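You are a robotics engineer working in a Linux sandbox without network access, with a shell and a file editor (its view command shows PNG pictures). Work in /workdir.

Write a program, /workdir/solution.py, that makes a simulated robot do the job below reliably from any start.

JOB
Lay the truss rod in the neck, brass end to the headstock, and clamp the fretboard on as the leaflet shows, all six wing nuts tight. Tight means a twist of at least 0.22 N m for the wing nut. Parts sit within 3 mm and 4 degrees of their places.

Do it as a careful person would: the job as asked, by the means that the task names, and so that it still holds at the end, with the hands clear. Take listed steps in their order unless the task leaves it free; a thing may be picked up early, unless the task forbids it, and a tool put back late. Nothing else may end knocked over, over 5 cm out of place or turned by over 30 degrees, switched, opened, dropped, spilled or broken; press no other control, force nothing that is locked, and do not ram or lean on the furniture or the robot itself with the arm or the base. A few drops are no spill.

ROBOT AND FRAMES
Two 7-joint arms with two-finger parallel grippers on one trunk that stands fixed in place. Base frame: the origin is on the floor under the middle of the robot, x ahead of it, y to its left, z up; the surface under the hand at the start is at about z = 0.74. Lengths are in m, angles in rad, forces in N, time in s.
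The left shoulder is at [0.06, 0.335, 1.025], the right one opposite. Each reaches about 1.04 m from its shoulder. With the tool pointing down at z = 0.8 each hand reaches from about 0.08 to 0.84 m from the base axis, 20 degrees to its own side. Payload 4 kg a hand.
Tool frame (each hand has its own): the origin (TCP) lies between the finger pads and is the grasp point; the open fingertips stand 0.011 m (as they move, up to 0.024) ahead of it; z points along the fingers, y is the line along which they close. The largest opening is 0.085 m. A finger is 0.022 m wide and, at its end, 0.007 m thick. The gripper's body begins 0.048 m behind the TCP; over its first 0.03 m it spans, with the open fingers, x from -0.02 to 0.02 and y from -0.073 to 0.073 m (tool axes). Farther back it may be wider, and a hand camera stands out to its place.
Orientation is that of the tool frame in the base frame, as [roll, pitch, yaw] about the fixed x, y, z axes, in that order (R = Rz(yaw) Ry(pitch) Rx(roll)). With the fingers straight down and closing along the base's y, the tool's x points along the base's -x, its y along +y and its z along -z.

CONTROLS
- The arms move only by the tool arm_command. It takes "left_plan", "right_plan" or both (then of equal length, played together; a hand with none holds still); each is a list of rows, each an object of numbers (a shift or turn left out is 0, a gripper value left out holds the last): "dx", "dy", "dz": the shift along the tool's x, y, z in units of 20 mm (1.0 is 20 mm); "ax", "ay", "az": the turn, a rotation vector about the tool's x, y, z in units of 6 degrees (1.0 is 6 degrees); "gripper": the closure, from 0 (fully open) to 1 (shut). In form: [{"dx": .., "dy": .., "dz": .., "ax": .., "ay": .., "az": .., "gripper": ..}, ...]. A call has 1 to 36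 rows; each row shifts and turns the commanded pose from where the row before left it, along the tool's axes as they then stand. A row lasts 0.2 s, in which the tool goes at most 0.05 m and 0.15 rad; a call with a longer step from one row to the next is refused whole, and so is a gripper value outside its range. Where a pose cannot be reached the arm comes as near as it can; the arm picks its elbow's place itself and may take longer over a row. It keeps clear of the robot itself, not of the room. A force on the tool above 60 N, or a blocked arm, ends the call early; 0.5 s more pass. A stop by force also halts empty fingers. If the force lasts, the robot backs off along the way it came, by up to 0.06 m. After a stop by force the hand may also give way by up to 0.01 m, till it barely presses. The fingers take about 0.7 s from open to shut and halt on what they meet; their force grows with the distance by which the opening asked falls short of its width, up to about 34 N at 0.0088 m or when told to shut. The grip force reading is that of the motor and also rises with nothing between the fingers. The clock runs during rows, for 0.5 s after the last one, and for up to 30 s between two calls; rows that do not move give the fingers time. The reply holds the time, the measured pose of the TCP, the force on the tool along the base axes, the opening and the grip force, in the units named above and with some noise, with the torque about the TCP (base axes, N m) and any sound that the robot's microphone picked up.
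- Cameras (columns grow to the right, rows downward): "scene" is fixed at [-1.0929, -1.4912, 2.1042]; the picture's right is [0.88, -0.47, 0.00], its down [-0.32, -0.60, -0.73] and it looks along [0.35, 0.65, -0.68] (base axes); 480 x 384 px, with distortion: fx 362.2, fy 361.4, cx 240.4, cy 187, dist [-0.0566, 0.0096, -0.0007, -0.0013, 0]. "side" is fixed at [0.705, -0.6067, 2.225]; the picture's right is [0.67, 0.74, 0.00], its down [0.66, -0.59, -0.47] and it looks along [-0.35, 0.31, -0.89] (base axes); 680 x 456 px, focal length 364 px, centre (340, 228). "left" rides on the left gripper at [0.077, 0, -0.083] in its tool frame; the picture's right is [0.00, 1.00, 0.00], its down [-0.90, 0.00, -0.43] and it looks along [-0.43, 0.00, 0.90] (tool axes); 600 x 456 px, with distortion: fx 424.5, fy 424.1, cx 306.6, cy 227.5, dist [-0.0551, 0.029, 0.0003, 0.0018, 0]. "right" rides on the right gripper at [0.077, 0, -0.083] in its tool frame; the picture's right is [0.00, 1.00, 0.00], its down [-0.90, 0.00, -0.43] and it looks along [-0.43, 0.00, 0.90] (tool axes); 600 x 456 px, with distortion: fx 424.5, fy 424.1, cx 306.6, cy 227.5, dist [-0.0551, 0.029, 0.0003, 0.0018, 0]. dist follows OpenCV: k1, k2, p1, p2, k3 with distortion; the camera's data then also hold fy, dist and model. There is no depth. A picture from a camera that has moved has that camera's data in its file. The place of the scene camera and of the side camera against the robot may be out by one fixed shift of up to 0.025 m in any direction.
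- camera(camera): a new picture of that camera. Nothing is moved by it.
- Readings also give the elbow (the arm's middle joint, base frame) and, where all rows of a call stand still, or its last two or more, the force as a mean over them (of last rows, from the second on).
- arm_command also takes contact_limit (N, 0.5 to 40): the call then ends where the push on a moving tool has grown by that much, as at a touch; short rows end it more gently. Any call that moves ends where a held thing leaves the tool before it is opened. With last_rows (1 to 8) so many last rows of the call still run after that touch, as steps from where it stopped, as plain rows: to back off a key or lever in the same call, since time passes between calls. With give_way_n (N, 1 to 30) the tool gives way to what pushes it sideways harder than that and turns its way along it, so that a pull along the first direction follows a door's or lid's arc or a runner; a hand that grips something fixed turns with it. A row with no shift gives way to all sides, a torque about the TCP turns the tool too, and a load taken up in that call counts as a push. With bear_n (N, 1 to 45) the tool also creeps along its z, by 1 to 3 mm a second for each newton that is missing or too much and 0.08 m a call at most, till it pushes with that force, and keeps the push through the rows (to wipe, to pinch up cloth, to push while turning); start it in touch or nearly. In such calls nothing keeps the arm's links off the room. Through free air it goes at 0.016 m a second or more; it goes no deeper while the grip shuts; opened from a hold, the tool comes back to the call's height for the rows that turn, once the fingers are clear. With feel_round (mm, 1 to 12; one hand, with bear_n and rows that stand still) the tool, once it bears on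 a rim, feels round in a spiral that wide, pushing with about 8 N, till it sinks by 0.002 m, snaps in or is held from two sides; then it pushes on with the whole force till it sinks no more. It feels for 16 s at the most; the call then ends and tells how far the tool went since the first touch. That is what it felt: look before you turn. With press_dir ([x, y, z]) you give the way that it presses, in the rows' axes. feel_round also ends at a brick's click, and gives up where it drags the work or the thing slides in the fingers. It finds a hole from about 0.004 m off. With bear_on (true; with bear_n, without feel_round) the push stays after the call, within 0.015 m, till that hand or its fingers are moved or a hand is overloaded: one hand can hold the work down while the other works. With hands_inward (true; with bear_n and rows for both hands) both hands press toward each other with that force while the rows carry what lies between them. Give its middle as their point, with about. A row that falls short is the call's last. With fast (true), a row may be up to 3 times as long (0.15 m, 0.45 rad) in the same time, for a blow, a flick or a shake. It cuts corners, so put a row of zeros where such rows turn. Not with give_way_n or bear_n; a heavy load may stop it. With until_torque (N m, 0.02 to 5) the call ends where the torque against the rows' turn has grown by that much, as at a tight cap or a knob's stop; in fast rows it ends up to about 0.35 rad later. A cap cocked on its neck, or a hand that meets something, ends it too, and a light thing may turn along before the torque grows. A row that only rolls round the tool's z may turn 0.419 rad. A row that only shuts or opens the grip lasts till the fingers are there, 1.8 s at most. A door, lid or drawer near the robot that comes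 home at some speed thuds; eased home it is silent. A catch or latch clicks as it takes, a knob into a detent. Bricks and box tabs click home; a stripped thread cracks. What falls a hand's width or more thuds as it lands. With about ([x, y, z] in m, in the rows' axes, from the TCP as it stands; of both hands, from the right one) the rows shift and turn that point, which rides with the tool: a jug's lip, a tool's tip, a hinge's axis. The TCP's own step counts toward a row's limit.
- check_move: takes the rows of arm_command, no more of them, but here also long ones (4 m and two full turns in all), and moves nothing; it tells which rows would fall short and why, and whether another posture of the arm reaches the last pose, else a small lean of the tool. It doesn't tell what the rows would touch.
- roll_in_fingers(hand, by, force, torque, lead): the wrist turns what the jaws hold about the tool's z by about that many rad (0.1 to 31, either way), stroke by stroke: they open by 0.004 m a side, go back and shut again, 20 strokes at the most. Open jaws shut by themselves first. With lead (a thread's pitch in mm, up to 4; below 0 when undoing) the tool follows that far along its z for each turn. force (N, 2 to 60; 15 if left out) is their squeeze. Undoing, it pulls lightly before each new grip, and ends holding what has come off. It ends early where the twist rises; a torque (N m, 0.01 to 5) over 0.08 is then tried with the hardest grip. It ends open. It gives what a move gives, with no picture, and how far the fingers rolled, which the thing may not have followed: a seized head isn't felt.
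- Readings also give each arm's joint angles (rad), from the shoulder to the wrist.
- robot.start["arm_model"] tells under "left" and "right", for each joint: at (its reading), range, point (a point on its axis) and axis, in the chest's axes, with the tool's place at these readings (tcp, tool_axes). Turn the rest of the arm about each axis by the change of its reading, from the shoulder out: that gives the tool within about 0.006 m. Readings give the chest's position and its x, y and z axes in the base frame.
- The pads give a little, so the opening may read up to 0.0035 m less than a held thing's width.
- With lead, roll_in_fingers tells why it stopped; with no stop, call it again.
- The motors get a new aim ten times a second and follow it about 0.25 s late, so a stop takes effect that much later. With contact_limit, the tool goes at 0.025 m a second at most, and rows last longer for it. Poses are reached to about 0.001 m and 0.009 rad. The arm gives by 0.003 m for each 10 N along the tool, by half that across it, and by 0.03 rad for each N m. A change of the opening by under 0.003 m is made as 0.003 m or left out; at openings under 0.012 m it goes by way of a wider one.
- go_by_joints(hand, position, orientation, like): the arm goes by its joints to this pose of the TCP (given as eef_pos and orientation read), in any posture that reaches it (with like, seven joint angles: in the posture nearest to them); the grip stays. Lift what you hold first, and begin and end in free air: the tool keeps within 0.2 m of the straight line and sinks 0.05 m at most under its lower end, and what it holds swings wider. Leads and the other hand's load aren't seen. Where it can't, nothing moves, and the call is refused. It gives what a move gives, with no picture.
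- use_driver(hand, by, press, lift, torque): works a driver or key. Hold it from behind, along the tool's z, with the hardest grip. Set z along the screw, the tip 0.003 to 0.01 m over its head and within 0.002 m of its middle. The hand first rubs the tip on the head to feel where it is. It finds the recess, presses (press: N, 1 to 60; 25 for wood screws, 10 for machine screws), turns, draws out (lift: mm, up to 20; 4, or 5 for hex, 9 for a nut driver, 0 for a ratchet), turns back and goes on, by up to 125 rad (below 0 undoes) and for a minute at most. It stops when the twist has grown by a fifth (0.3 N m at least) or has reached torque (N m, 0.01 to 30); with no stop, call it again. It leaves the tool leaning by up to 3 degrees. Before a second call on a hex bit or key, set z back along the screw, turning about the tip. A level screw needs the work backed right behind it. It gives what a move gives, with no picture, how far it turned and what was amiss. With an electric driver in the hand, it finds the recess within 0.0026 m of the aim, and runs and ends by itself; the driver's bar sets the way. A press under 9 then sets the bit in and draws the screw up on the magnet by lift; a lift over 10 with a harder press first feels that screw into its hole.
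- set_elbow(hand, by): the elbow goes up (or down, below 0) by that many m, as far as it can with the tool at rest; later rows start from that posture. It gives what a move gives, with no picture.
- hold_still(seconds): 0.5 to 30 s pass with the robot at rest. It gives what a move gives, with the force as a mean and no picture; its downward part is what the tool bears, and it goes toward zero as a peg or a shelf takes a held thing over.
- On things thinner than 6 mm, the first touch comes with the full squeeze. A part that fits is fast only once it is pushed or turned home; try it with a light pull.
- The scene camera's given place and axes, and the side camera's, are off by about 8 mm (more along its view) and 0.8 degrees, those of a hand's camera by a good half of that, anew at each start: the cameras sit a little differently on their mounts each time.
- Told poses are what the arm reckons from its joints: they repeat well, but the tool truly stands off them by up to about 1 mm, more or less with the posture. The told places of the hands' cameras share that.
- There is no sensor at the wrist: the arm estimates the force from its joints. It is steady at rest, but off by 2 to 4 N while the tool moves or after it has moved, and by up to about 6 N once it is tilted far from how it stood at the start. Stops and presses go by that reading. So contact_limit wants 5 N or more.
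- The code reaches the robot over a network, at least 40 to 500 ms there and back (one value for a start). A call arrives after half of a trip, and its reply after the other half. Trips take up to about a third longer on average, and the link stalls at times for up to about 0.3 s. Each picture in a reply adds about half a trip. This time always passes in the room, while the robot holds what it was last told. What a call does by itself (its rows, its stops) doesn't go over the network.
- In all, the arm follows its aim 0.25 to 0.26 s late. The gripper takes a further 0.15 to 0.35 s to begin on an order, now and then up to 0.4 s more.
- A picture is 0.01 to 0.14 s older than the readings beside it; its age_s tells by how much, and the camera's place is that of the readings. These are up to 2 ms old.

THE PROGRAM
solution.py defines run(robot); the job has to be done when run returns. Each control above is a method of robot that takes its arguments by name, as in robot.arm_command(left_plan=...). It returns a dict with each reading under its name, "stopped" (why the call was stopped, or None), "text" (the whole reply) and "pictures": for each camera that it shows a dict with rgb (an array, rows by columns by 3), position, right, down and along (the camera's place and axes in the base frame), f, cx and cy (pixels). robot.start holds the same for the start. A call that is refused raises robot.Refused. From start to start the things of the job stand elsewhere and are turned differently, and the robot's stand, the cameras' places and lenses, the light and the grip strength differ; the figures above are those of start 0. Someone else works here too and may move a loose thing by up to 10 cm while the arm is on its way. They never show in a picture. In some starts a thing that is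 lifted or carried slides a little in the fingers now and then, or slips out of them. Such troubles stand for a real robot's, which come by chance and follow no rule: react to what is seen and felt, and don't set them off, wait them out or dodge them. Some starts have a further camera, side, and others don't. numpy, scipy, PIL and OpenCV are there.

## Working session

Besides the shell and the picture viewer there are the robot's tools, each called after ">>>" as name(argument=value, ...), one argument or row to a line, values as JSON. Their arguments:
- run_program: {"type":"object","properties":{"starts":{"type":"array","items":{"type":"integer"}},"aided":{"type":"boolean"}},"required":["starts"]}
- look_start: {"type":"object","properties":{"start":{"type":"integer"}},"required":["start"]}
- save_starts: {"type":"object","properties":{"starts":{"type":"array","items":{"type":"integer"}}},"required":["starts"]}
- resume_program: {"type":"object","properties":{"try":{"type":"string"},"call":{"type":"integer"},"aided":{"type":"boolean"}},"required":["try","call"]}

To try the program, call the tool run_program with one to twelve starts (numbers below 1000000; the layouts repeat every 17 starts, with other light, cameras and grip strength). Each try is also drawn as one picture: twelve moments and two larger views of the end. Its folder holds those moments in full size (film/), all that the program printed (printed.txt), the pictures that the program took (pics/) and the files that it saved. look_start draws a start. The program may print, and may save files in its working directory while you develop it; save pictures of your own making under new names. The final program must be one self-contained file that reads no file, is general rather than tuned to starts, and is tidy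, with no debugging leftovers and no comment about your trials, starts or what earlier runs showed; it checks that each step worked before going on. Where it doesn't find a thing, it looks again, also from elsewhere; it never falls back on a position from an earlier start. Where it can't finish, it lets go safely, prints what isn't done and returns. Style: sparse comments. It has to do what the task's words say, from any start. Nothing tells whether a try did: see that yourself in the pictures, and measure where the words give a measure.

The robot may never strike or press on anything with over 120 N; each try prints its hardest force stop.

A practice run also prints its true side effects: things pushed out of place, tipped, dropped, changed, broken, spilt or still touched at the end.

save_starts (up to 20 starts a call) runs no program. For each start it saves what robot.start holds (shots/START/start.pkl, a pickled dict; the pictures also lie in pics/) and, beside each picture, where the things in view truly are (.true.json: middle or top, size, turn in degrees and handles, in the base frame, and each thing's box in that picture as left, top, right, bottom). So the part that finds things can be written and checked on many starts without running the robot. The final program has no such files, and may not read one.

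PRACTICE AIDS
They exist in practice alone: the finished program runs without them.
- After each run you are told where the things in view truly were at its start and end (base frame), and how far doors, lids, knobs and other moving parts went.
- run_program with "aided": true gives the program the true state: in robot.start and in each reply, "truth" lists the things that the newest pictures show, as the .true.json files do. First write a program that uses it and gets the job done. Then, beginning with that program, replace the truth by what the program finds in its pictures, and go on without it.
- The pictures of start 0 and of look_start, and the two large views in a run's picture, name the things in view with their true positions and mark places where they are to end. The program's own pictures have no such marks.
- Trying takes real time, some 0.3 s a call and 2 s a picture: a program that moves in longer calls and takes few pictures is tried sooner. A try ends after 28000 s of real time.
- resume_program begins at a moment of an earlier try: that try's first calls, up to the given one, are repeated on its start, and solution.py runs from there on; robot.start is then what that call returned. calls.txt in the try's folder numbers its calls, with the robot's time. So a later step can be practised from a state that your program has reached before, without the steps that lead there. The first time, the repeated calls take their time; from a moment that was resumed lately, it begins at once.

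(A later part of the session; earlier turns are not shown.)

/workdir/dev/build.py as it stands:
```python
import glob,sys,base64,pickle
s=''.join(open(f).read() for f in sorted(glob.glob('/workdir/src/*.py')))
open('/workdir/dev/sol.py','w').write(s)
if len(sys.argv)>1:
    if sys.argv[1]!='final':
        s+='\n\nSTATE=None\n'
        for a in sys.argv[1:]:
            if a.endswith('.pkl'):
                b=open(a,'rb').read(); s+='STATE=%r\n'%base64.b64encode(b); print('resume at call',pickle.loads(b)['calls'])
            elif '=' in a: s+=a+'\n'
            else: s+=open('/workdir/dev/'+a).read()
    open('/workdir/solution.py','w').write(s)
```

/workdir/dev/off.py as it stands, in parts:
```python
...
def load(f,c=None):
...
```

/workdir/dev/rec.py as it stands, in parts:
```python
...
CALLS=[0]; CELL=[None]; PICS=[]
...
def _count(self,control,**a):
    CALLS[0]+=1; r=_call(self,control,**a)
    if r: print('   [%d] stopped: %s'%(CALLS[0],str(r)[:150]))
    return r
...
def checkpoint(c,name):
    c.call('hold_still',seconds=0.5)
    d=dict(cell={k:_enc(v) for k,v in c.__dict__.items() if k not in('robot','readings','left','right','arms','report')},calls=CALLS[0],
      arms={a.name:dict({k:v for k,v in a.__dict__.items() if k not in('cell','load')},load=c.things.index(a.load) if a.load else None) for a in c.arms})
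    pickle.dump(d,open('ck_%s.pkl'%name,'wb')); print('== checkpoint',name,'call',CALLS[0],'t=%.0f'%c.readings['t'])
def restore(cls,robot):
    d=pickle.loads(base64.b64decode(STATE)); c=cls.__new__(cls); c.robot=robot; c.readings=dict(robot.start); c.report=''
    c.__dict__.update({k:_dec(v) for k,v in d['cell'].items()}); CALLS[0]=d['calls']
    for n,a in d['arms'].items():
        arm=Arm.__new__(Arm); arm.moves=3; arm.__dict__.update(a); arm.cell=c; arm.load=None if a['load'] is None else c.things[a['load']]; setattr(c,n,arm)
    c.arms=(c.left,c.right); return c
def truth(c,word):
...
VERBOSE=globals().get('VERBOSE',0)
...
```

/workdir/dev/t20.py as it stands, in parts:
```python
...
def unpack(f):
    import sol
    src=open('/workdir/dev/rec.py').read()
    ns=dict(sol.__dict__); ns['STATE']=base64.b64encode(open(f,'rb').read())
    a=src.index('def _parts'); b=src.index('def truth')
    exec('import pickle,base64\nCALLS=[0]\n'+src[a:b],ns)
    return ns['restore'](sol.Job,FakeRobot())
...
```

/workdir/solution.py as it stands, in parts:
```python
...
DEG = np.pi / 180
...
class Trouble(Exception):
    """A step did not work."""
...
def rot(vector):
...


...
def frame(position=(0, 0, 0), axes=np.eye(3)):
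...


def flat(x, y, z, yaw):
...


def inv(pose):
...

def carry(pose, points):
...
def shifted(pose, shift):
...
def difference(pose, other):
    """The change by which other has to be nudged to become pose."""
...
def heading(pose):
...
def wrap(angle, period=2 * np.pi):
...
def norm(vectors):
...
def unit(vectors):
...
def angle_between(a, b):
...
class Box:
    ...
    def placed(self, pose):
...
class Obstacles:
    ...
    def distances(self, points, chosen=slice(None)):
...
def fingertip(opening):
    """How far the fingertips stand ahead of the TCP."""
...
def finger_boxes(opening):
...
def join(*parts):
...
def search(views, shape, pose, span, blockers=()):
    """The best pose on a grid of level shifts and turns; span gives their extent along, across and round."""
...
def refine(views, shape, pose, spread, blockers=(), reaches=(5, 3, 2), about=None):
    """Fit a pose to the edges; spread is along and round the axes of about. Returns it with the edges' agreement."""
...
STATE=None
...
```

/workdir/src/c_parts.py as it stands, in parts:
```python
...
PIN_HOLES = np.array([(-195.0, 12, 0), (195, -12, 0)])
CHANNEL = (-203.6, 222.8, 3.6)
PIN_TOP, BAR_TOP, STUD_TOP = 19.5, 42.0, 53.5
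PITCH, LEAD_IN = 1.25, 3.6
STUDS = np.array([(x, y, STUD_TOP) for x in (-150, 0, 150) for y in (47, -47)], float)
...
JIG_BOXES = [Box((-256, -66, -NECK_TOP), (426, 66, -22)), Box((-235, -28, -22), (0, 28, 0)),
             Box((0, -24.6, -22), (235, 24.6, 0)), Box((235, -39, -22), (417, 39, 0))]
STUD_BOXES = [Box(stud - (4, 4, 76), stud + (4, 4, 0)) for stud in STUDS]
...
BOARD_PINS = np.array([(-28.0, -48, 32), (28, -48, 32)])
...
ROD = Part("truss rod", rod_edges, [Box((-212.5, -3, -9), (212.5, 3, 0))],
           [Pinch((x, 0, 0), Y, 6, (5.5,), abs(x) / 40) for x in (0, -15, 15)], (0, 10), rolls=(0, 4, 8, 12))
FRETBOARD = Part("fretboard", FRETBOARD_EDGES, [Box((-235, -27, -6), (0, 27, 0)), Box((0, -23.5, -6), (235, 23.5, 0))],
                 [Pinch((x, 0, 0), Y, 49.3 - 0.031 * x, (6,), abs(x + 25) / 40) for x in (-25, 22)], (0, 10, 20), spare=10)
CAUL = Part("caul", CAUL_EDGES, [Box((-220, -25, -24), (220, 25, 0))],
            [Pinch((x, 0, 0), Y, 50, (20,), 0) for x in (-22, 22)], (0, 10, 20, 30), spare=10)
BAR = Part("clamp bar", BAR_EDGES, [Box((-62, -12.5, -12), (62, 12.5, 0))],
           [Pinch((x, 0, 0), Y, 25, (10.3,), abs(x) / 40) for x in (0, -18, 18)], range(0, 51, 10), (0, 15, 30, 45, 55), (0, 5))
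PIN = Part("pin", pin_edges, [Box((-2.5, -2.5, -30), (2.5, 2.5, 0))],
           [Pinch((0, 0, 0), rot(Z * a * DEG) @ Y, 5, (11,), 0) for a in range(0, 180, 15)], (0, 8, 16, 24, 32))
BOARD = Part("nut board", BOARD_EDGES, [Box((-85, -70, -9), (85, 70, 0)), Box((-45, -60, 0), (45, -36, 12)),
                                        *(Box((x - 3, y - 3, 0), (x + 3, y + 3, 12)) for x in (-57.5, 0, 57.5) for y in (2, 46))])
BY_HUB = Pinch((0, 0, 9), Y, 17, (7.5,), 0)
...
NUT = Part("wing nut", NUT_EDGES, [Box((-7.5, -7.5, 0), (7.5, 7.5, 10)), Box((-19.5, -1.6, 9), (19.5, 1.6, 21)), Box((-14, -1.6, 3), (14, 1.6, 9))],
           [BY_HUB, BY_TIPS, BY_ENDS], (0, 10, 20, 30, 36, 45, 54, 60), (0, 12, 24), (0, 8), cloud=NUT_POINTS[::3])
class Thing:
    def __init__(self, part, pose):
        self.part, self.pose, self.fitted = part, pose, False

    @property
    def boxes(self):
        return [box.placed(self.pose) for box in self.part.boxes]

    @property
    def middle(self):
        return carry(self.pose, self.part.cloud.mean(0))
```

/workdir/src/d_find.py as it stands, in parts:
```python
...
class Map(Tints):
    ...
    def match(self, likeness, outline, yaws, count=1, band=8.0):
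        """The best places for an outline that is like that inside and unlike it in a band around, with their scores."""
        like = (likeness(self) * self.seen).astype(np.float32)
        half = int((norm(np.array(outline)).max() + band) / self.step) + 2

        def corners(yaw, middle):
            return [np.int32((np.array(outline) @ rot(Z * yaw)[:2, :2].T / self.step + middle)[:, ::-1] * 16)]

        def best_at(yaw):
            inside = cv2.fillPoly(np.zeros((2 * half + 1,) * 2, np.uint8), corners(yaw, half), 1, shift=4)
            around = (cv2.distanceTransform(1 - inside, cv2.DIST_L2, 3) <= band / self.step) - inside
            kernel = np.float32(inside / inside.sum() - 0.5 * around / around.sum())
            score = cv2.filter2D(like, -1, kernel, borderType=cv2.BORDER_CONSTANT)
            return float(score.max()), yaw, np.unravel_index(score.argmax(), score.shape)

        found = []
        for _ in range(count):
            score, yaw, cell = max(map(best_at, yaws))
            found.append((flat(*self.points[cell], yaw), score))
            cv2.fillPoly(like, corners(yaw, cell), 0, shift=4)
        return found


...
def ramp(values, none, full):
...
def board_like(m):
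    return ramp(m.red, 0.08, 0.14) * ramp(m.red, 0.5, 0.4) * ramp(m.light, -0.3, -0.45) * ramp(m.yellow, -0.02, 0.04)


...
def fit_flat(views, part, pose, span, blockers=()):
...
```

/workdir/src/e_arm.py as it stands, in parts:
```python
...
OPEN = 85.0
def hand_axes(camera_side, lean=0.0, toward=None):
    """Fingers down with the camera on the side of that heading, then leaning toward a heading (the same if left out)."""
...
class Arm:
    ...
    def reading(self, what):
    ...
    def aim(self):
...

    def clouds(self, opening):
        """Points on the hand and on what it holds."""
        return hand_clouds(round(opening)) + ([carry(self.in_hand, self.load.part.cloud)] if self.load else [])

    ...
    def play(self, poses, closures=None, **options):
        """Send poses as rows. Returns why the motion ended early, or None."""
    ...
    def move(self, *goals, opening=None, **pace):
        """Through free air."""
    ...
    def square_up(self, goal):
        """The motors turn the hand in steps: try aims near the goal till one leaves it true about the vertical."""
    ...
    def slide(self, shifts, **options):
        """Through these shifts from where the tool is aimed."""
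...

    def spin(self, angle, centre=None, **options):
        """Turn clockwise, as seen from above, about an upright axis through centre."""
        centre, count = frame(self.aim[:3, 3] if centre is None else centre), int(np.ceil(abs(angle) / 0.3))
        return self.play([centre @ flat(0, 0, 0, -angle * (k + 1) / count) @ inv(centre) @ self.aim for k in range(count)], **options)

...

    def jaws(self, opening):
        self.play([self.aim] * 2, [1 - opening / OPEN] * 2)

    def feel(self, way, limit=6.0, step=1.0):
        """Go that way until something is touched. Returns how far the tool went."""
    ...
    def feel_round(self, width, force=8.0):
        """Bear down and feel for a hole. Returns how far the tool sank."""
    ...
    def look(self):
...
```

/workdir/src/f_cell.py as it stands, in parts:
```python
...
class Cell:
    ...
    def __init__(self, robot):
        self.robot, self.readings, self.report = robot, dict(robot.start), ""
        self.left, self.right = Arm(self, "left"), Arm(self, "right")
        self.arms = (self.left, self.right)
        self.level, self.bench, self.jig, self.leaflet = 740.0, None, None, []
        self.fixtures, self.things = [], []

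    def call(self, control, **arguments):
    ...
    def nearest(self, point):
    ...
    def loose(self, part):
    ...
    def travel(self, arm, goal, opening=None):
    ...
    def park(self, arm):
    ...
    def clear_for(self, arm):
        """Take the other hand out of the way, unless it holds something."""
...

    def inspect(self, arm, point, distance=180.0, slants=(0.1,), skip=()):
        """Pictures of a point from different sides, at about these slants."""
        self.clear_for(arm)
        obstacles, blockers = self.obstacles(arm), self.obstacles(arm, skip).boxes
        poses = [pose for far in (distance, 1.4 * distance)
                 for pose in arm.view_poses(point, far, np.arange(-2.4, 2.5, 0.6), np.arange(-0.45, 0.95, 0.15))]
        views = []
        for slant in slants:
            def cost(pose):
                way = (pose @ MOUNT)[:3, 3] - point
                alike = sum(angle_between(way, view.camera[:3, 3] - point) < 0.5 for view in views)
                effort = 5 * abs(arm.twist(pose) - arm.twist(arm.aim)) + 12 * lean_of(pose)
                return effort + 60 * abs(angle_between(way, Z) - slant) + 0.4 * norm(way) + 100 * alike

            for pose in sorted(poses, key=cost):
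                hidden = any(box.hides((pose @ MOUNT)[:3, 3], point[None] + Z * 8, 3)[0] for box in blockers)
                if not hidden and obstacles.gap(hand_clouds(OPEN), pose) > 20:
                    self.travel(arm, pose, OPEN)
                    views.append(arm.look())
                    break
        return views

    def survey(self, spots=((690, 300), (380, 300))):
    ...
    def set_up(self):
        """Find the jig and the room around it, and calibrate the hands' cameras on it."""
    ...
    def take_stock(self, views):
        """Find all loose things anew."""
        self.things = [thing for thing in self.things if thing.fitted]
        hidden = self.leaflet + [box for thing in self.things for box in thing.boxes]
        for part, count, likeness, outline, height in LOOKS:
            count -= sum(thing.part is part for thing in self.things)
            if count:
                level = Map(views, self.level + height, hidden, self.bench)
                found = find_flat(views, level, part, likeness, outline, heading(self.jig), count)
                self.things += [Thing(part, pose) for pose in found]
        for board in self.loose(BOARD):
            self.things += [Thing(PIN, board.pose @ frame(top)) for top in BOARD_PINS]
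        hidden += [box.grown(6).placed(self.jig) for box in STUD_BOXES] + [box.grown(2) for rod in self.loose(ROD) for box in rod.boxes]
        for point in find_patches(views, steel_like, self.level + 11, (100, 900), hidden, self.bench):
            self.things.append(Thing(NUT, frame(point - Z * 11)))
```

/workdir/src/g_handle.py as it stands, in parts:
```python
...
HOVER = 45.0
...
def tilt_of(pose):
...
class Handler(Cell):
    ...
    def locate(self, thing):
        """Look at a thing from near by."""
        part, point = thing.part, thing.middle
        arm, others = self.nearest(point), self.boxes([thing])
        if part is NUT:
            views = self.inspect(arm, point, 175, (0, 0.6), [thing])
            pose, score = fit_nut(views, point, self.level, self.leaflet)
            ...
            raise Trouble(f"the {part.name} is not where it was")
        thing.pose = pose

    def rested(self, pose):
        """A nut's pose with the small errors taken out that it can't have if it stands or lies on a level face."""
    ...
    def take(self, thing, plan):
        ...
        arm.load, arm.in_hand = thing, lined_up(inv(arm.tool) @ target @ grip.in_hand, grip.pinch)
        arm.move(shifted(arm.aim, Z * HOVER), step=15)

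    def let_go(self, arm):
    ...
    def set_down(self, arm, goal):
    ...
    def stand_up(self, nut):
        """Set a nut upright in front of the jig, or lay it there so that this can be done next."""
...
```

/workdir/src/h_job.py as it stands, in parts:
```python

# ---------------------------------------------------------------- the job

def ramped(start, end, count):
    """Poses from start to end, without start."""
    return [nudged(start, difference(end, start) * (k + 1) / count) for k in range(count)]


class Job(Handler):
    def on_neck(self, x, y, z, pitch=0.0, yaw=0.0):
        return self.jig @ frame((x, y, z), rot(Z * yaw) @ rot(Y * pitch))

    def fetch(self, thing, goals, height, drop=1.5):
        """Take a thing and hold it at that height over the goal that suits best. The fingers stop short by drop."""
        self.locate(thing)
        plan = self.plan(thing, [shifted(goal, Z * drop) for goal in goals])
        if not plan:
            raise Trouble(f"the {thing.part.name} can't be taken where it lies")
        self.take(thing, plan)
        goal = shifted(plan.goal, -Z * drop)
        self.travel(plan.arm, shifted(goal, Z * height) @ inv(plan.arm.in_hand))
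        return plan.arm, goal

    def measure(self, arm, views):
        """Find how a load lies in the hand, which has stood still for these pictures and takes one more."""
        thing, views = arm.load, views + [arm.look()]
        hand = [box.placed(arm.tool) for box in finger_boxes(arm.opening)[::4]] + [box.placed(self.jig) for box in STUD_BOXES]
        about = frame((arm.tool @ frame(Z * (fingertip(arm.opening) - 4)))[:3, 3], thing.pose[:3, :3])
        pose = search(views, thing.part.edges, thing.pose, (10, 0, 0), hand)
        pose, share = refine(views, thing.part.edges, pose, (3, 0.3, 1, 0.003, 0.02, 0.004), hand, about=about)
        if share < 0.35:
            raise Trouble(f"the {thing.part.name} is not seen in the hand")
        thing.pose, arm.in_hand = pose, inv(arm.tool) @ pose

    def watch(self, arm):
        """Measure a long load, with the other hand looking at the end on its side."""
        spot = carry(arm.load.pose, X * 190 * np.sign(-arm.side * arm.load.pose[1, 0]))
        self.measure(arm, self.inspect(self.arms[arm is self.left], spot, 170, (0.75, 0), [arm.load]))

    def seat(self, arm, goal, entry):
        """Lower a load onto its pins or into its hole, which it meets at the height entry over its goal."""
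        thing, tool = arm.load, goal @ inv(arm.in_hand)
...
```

```bash
cd /workdir && python3 - <<'E'
def sub(p,*pairs):
    s=open(p).read()
    for a,b in zip(pairs[::2],pairs[1::2]):
        assert s.count(a)==1,(p,a,s.count(a)); s=s.replace(a,b)
    open(p,'w').write(s)
def cut(p,a,b,new):
    s=open(p).read(); i=s.index(a); j=len(s) if b is None else s.index(b,i); open(p,'w').write(s[:i]+new+s[j:])
open('dev/ed.py','w').write('''def sub(p,*pairs):
    s=open(p).read()
    for a,b in zip(pairs[::2],pairs[1::2]):
        assert s.count(a)==1,(p,a,s.count(a)); s=s.replace(a,b)
    open(p,'w').write(s)
def cut(p,a,b,new):
    s=open(p).read(); i=s.index(a); j=len(s) if b is None else s.index(b,i); open(p,'w').write(s[:i]+new+s[j:])
''')
sub('src/d_find.py',"return ramp(m.red, 0.08, 0.14) * ramp(m.red, 0.5, 0.4) * ramp(m.light, -0.3, -0.45) * ramp(m.yellow, -0.02, 0.04)",
 "return ramp(m.red, 0.05, 0.11) * ramp(m.red, 0.3, 0.25) * ramp(m.light, -0.15, -0.3) * ramp(m.yellow, -0.08, -0.03)")
cut('src/d_find.py',"    found = []\n    for turns in ([np",None,'''    found, span = [], (10, 6, (1.5 if part.long else 4) * DEG)
    for turns in ([np.arange(-10, 11)] if part.long else []) + [np.arange(-90, 90, 1.5 if part.long else 4)]:
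        for start, score in level.match(likeness, outline, yaw + turns * DEG, count + 1):
            if score > 0.25 and len(found) < count:
                fits = [fit_flat(views, part, start @ flat(0, 0, 0, turn), span) for turn in (0, np.pi)]
                pose, share = max(fits, key=lambda fit: fit[1])
                if share > 0.5 and all(norm(pose[:3, 3] - other[:3, 3]) > 15 for other in found):
                    found.append(pose)
        if len(found) == count:
            break
    return found
''')
sub('src/c_parts.py','''    def __init__(self, part, pose):
        self.part, self.pose, self.fitted = part, pose, False

    @property
    def boxes(self):
        return [box.placed(self.pose) for box in self.part.boxes]
''','''    def __init__(self, part, pose, vague=False):
        self.part, self.pose, self.vague, self.fitted = part, pose, vague, False

    @property
    def boxes(self):
        return [box.placed(self.pose) for box in ([Box((-21, -21, 0), (21, 21, 26))] if self.vague else self.part.boxes)]
''')
sub('src/f_cell.py',"Thing(NUT, frame(point - Z * 11))","Thing(NUT, frame(point - Z * 11), vague=True)",
 "slants=(0.1,), skip=()):","slants=(0.1,), skip=(), across=np.zeros(3)):",
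 "return effort + 60 * abs(angle_between(way, Z) - slant) + 0.4 * norm(way) + 100 * alike",
 "astray = abs(angle_between(way, Z) - slant) + 2 * abs(unit(way) @ across)\n                return effort + 60 * astray + 0.4 * norm(way) + 100 * alike",
 '''        for board in self.loose(BOARD):
            self.things += [Thing(PIN, board.pose @ frame(top)) for top in BOARD_PINS]
''','''        for board in self.loose(BOARD):
            self.things += [Thing(PIN, board.pose @ frame(top)) for top in self.pins_in_board]
''',"        self.fixtures, self.things = [], []\n","        self.fixtures, self.things, self.pins_in_board = [], [], list(BOARD_PINS)\n")
cut('src/e_arm.py',"    def spin(","    def jaws(",'''    def turning(self, angle, pace=0.39, centre=None):
        """Poses that turn the hand clockwise, as seen from above, about its own z or a parallel line through centre."""
        count, pivot = int(np.ceil(abs(angle) / pace)), frame(self.aim[:3, 3] if centre is None else centre, self.aim[:3, :3])
        return [pivot @ flat(0, 0, 0, angle * (k + 1) / count) @ inv(pivot) @ self.aim for k in range(count)]

''')
sub('src/e_arm.py','''    def clouds(self''','''    @property
    def torque(self):
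        return self.reading("ft_torque")[2]

    def clouds(self''')
sub('src/g_handle.py',"        thing.pose = pose\n\n    def rested","        thing.pose, thing.vague = pose, False\n\n    def rested",
 "        arm.move(shifted(arm.aim, Z * HOVER), step=15)\n","        arm.origin = thing.pose\n        arm.move(shifted(arm.aim, Z * HOVER), step=15)\n")
open('src/h_job.py','w').write('''

# ---------------------------------------------------------------- the job

TIGHT = 0.4


class Job(Handler):
    def on_neck(self, x, y, z, pitch=0.0, yaw=0.0):
        return self.jig @ frame((x, y, z), rot(Z * yaw) @ rot(Y * pitch))

    def choose(self, part, place):
        """The loose part that lies best for a place."""
        things = self.loose(part)
        if not things:
            raise Trouble(f"no loose {part.name} is to be seen")
        return min(things, key=lambda thing: norm(thing.middle - place) + 1000 * sum(norm(thing.middle - spot) < 20 for spot in self.tried))

    def nuts_near(self, thing, within):
        cloud = carry(thing.pose, thing.part.cloud)
        gaps = [(Obstacles(nut.boxes).distances(cloud).min(), k) for k, nut in enumerate(self.loose(NUT)) if nut is not thing]
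        return [self.loose(NUT)[k] for gap, k in sorted(gaps) if gap < within]

    def prepare(self, thing, goals, **limits):
        """Plan to take a thing to a goal. Wing nuts that are in the way are set aside first."""
        for nut in self.nuts_near(thing, 25):
            if nut.vague:
                self.locate(nut)
        for _ in range(3):
            on_top = [nut for nut in self.nuts_near(thing, 2) if thing.part is not NUT and nut.pose[2, 3] > self.level + 9]
            plan = None if on_top else self.plan(thing, goals, **limits)
            if plan:
                return plan
            for nut in (on_top or self.nuts_near(thing, 25))[:1]:
                self.stand_up(nut)
                self.locate(thing)
        raise Trouble(f"the {thing.part.name} can't be taken where it lies")

    def fetch(self, part, goals, height, drop=1.5):
        """Take a part and hold it at that height over the goal that suits best. The fingers stop short by drop."""
        thing = self.choose(part, goals[0][:3, 3])
        self.tried.append(thing.middle)
        self.locate(thing)
        plan = self.prepare(thing, [shifted(goal, Z * drop) for goal in goals])
        for board in self.loose(BOARD) if part is PIN else ():
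            place = thing.pose[:3, 3]
        self.take(thing, plan)
        for board in self.loose(BOARD) if part is PIN else ():
            self.pins_in_board = [top for top in self.pins_in_board if norm(carry(board.pose, top) - place) > 15]
        goal = shifted(plan.goal, -Z * drop)
        self.travel(plan.arm, shifted(goal, Z * height) @ inv(plan.arm.in_hand))
        return plan.arm, goal

    def measure(self, arm, views):
        """Find how a load lies in the hand, which has stood still for these pictures and takes one more."""
        thing, views = arm.load, views + [arm.look()]
        hand = [box.placed(arm.tool) for box in finger_boxes(arm.opening)[::4]] + [box.placed(self.jig) for box in STUD_BOXES]
        about = frame((arm.tool @ frame(Z * (fingertip(arm.opening) - 4)))[:3, 3], thing.pose[:3, :3])
        pose = search(views, thing.part.edges, thing.pose, (10, 0, 0), hand)
        pose, share = refine(views, thing.part.edges, pose, (3, 0.3, 1, 0.003, 0.02, 0.004), hand, about=about)
        if share < 0.35:
            raise Trouble(f"the {thing.part.name} is not seen in the hand")
        thing.pose, arm.in_hand = pose, inv(arm.tool) @ pose

    def watch(self, arm):
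        """Measure a long load, with the other hand looking at the end on its side."""
        spot = carry(arm.load.pose, X * 190 * np.sign(-arm.side * arm.load.pose[1, 0]))
        self.measure(arm, self.inspect(self.arms[arm is self.left], spot, 170, (0.75, 0), [arm.load]))

    def seat(self, arm, goal, entry):
        """Lower a load onto its pins or into its hole, which it meets at the height entry over its goal."""
        thing, tool = arm.load, goal @ inv(arm.in_hand)
        arm.move(shifted(tool, Z * (entry + 3)), step=5)
        if thing.part.long:
            arm.square_up(shifted(tool, Z * (entry + 3)))
        arm.feel(-Z * (entry + 5), 8)
        for width in (2, 3, 4):
            if arm.tool[2, 3] - tool[2, 3] < 0.25 * entry:
                break
            arm.feel_round(width)
        if arm.tool[2, 3] - tool[2, 3] > 0.25 * entry:
            raise Trouble(f"the {thing.part.name} does not go down")
        self.leave(arm, goal)

    def leave(self, arm, goal):
        """Let go of a load and look from the side whether it lies in its place."""
        thing, part = arm.load, arm.load.part
        self.let_go(arm)
        thing.pose = goal
        views = self.inspect(arm, goal[:3, 3], 380 if part.long else 200, (0.6,), [thing], self.jig[:3, 0] * part.long)
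        hidden = [box.placed(self.jig) for box in STUD_BOXES] + [box.placed(shifted(self.jig, -Z * 3.5)) for box in JIG_BOXES]
        pose, share = refine(views, part.edges, goal, (1, 0.5, 3, 0.002, 0.01, 0.003), hidden)
        off = norm(carry(pose, part.cloud) - carry(goal, part.cloud)).max()
        print('   check', part.name, round(share, 2), round(off, 2), difference(pose, goal) * [1, 1, 1, 57, 57, 57])
        if share < 0.4 or off > 3.5:
            raise Trouble(f"the {part.name} does not lie in its place")
        thing.fitted = True

    def lay_rod(self):
        arm, goal = self.fetch(ROD, [self.on_neck(np.mean(CHANNEL[:2]), 0, 0)], 24, 7)
        self.watch(arm)

        def tool(x, z, pitch):
            return self.on_neck(CHANNEL[0] + x, 0, z, -pitch * DEG) @ frame((212.5, 0, 9)) @ inv(arm.in_hand)

        arm.move(tool(5, 3, 1.5), step=5)
        arm.square_up(tool(5, 3, 1.5))
        along, across = self.jig[:3, :2].T
        arm.slide([across * y - Z * z for y, z in ((0, 2), (0, 4), (1, 5), (0, 5), (-1, 5), (-1, 6), (0, 6), (0, 7))])
        arm.slide([-along * x for x in (2, 4, 5, 6)])
        arm.play([shifted(tool(-0.5, -4, pitch), across * y)
                  for pitch, y in zip(np.linspace(1.4, 0.2, 12), itertools.cycle((0, 0.8, 0, -0.8)))], contact_limit=10)
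        arm.feel(-Z * 2.5)
        self.leave(arm, goal)

    def set_pin(self, hole):
        goals = [self.on_neck(*(hole + Z * PIN_TOP), yaw=yaw * DEG) for yaw in range(0, 360, 15)]
        self.seat(*self.fetch(PIN, goals, 22), 30 - PIN_TOP)

    def lay_board(self, part, turns, under, top):
        """The fretboard or the caul, over the pins."""
        arm, goal = self.fetch(part, [self.on_neck(0, 0, top, yaw=turn) for turn in turns], PIN_TOP - under + 8)
        self.watch(arm)
        self.seat(arm, goal, PIN_TOP - under)

    def lay_bar(self, x):
        arm, goal = self.fetch(BAR, [self.on_neck(x, 0, BAR_TOP, yaw=turn * DEG) for turn in (90, -90)], 36)
        self.measure(arm, [])
        self.seat(arm, goal, STUD_TOP - BAR_TOP + 12)

    def start_nut(self, stud):
        """Stand a nut up, put it on a stud and turn it till it has taken the thread."""
        top = carry(self.jig, stud)
        arm, nut = self.nearest(top), self.choose(NUT, top)
        self.tried.append(nut.middle)
        for _ in range(4):
            self.locate(nut)
            goals = [self.on_neck(*stud, yaw=yaw * DEG) for yaw in range(0, 360, 30)]
            plan = tilt_of(nut.pose) < 0.1 and self.plan(nut, goals, [BY_HUB], [arm], DEG)
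            if plan:
                break
            self.stand_up(nut)
        else:
            raise Trouble("a wing nut can't be stood up")
        self.take(nut, plan)
        axes = hand_axes(arm.bearing(top) + 2.55)
        tool = frame(top - axes @ arm.in_hand[:3, 3], axes)
        self.travel(arm, shifted(tool, Z * 15))
        arm.look()
        arm.move(shifted(tool, Z * 3), step=5)
        arm.feel(-Z * 9, 8)
        print('   nut on stud', nut.pose[:3, 3] - top, arm.force)
        if nut.pose[2, 3] - top[2] > -2:
            arm.feel_round(2)
            print('   felt round', nut.pose[:3, 3] - top, arm.force)
        arm.play(arm.turning(5.1, 0.3, nut.pose[:3, 3]), bear_n=6)
        height = nut.pose[2, 3]
        print('   turned', nut.pose[:3, 3] - top, arm.force)
        arm.slide([Z * z for z in (1, 2, 3, 4, 4)])
        print('   pulled', nut.pose[:3, 3] - top, arm.force)
        if nut.pose[2, 3] > height + 2:
            raise Trouble("a wing nut does not take the thread")
        arm.slide([-Z * 2.5] * 2)
        arm.load, nut.fitted = None, True
        nut.pose = flat(*top[:2], top[2] - LEAD_IN - PITCH * 5.1 / (2 * np.pi), heading(nut.pose))
        self.nuts.append(nut)

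    def stroke(self, nut, pace):
        """Take a nut on its stud by the hub and turn it by up to half a turn. Returns the twist that it then resists with."""
        arm, seat = self.nearest(nut.middle), self.jig[2, 3] + BAR_TOP
        bearing = arm.bearing(nut.middle)
        ahead = 1.0 + wrap(heading(nut.pose) - bearing - 1.0, np.pi)
        tool = frame(carry(nut.pose, Z * (2.5 + fingertip(BY_HUB.width))), hand_axes(bearing + ahead))
        if norm(arm.aim[:3, 3] - tool[:3, 3]) > 6:
            self.clear_for(arm)
            self.travel(arm, shifted(tool, Z * 25), 50)
            arm.move(tool, step=8)
        poses = [arm.aim, *arm.turning(-arm.side * (arm.twist(arm.aim) - arm.twist(tool))), tool, tool]
        arm.play(poses, [1 - 50 / OPEN] * len(poses))
        rest = arm.torque
        arm.jaws(0)
        if not 12 < arm.opening < 30:
            raise Trouble(f"the jaws closed to {arm.opening:.0f} mm on a wing nut")
        arm.play(arm.turning(min(np.pi, ahead + 2.5), pace), until_torque=TIGHT)
        twist, turned = arm.torque - rest, (heading(tool) - heading(arm.tool) + 0.5) % (2 * np.pi) - 0.5
        if pace < 0.3 or twist > 0.25: print('   stroke: turned %.2f twist %.2f rest %.2f opening %.1f' % (turned, twist, rest, arm.opening))
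        lag = 0.5 * (twist > TIGHT)
        nut.pose = flat(*nut.pose[:2, 3], max(nut.pose[2, 3] - PITCH * turned / (2 * np.pi), seat), heading(arm.tool) + lag)
        return twist

    def release(self, nut):
        arm = self.nearest(nut.middle)
        arm.jaws(50)
        arm.move(shifted(arm.aim, Z * 25))

    def run_down(self):
        """Turn the newest nut down till it is just clear of its bar, so that the bar stays level."""
        nut = self.nuts[-1]
        for _ in range(14):
            if nut.pose[2, 3] < self.jig[2, 3] + BAR_TOP + PITCH / 2 or self.stroke(nut, 0.39) > TIGHT:
                break
        self.release(nut)

    def tighten(self, index):
        nut = self.nuts[index]
        tight = any(self.stroke(nut, 0.2) > TIGHT for _ in range(12))
        self.release(nut)
        if not tight:
            raise Trouble("a wing nut does not get tight")

    def steps(self):
        step = functools.partial
        yield "laying the truss rod", self.lay_rod
        for hole in PIN_HOLES:
            yield "setting the locating pins", step(self.set_pin, hole)
        yield "laying the fretboard", step(self.lay_board, FRETBOARD, [0], 0, 6)
        yield "laying the caul", step(self.lay_board, CAUL, [0, np.pi], 6, 30)
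        for x in STUDS[::2, 0]:
            yield "laying the clamp bars", step(self.lay_bar, x)
        for stud in STUDS:
            yield "screwing on the wing nuts", step(self.start_nut, stud)
            yield "screwing on the wing nuts", self.run_down
        for index in (3, 2, 1, 0, 5, 4, 3, 2, 1, 0):
            yield "tightening the wing nuts", step(self.tighten, index)

    def recover(self):
        """Empty the hands and look at the whole bench again."""
        for arm in self.arms:
            if arm.load and arm.opening > 2:
                arm.move(shifted(arm.aim, Z * 30), step=10)
                self.set_down(arm, arm.origin)
            arm.load = None
        self.take_stock(self.survey())

    def attempt(self, step, tries=3):
        self.tried = []
        for _ in range(tries):
            try:
                return step()
            except Trouble as trouble:
                print(f"Trying again: {trouble}.")
            self.recover()
        step()


def run(robot):
    job = Job(robot)
    job.nuts = []
    steps = list(job.steps())
    try:
        job.set_up()
        while steps:
            job.attempt(steps[0][1])
            steps.pop(0)
    except Trouble as trouble:
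        print(f"Stopped: {trouble}. Not done: {', '.join(dict.fromkeys(name for name, _ in steps))}.")
    for arm in job.arms:
        job.park(arm)
''')
E
cat >> dev/rec.py <<'E'
_attempt=Job.attempt
STEP=[0]
def _attempt2(self,step,*a,**k):
    name=getattr(step,'func',step).__name__; self.step_no=getattr(self,'step_no',0)
    if name!='tighten' and name!='run_down': checkpoint(self,'%02d'%self.step_no)
    print('## step',self.step_no,name,'call',CALLS[0],'t=%.0f'%self.readings['t'],flush=True)
    r=_attempt(self,step,*a,**k); self.step_no+=1; return r
Job.attempt=_attempt2
_feel,_round=Arm.feel,Arm.feel_round
def _round2(self,*a,**k):
    b=self.tool[:3,3]; r=_round(self,*a,**k); print('   [%d] felt round: moved %s'%(CALLS[0],self.tool[:3,3]-b)); return r
Arm.feel_round=_round2
E
python3 - <<'E'
import sys; sys.path.insert(0,'/workdir/dev')
from ed import *
sub('/workdir/dev/rec.py',"    if r: print('   [%d] stopped","    if r and not ('until_torque' in a or 'contact_limit' in a and 'left the' not in str(r) and 'slip' not in str(r) and VERBOSE<=0 and 'touch' in str(r)): print('   [%d] stopped",
 "    c.call('hold_still',seconds=0.5)\n","    c.call('hold_still',seconds=0.5)\n    if hasattr(c,'nuts'): c.nut_index=[c.things.index(n) for n in c.nuts]\n",
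 "    c.arms=(c.left,c.right); return c","    if hasattr(c,'nut_index'): c.nuts=[c.things[k] for k in c.nut_index]\n    c.arms=(c.left,c.right); return c",
 "; print('== checkpoint',name,'call',CALLS[0],'t=%.0f'%c.readings['t'])","")
E
grep -h "stopped:" runs/02*/printed.txt | cut -c1-150 | sed 's/\[[0-9]*\]//' | sort | uniq -c | sort -rn | head; python3 dev/build.py rec.py && python3 -c "import ast;ast.parse(open('solution.py').read())"
```

```text
      1     stopped: stopped in row 8 (right hand): the force on the tool changed by as much as was asked; the commanded pose now lies on the row's line,
      1     stopped: stopped in row 29 (right hand): the force on the tool changed by as much as was asked; the commanded pose now lies on the row's line
      1     stopped: stopped in row 29 (left hand): the force on the tool changed by as much as was asked; the commanded pose now lies on the row's line,
      1     stopped: stopped in row 25 (left hand): the force on the tool changed by as much as was asked; the commanded pose now lies on the row's line,
      1     stopped: stopped in row 24 (right hand): the force on the tool changed by as much as was asked; the commanded pose now lies on the row's line
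```

```bash
cd /workdir && python3 - <<'E'
import sys; sys.path.insert(0,'/workdir/dev')
from ed import *
cut('/workdir/dev/rec.py',"    if r and not (","    return r\ndef _seen","    if r and not (('until_torque' in a or a.get('contact_limit',99)<10) and 'as much as was asked' in str(r)): print('   [%d] stopped: %s'%(CALLS[0],str(r)[:130]))\n    if 'sound' in self.report or 'thud' in self.report: print('   [%d] SOUND'%CALLS[0],[l[:100] for l in self.report.split('\\n') if 'sound' in l or 'thud' in l])\n")
open('/workdir/dev/go.py','w').write('''LAST=globals().get('LAST',99)
def run(robot):
    if STATE: job=restore(Job,robot)
    else:
        job=Job(robot); job.nuts=[]; job.set_up()
    steps=list(job.steps())[getattr(job,'step_no',0):LAST]
    try:
        while steps:
            job.attempt(steps[0][1]); steps.pop(0)
    except Trouble as trouble:
        print('STOPPED',trouble,len(steps))
    for arm in job.arms: job.park(arm)
    print('END t=%.0f calls %d'%(job.readings['t'],CALLS[0]))
''')
E
python3 dev/build.py rec.py go.py
```

```text
(no output)
```

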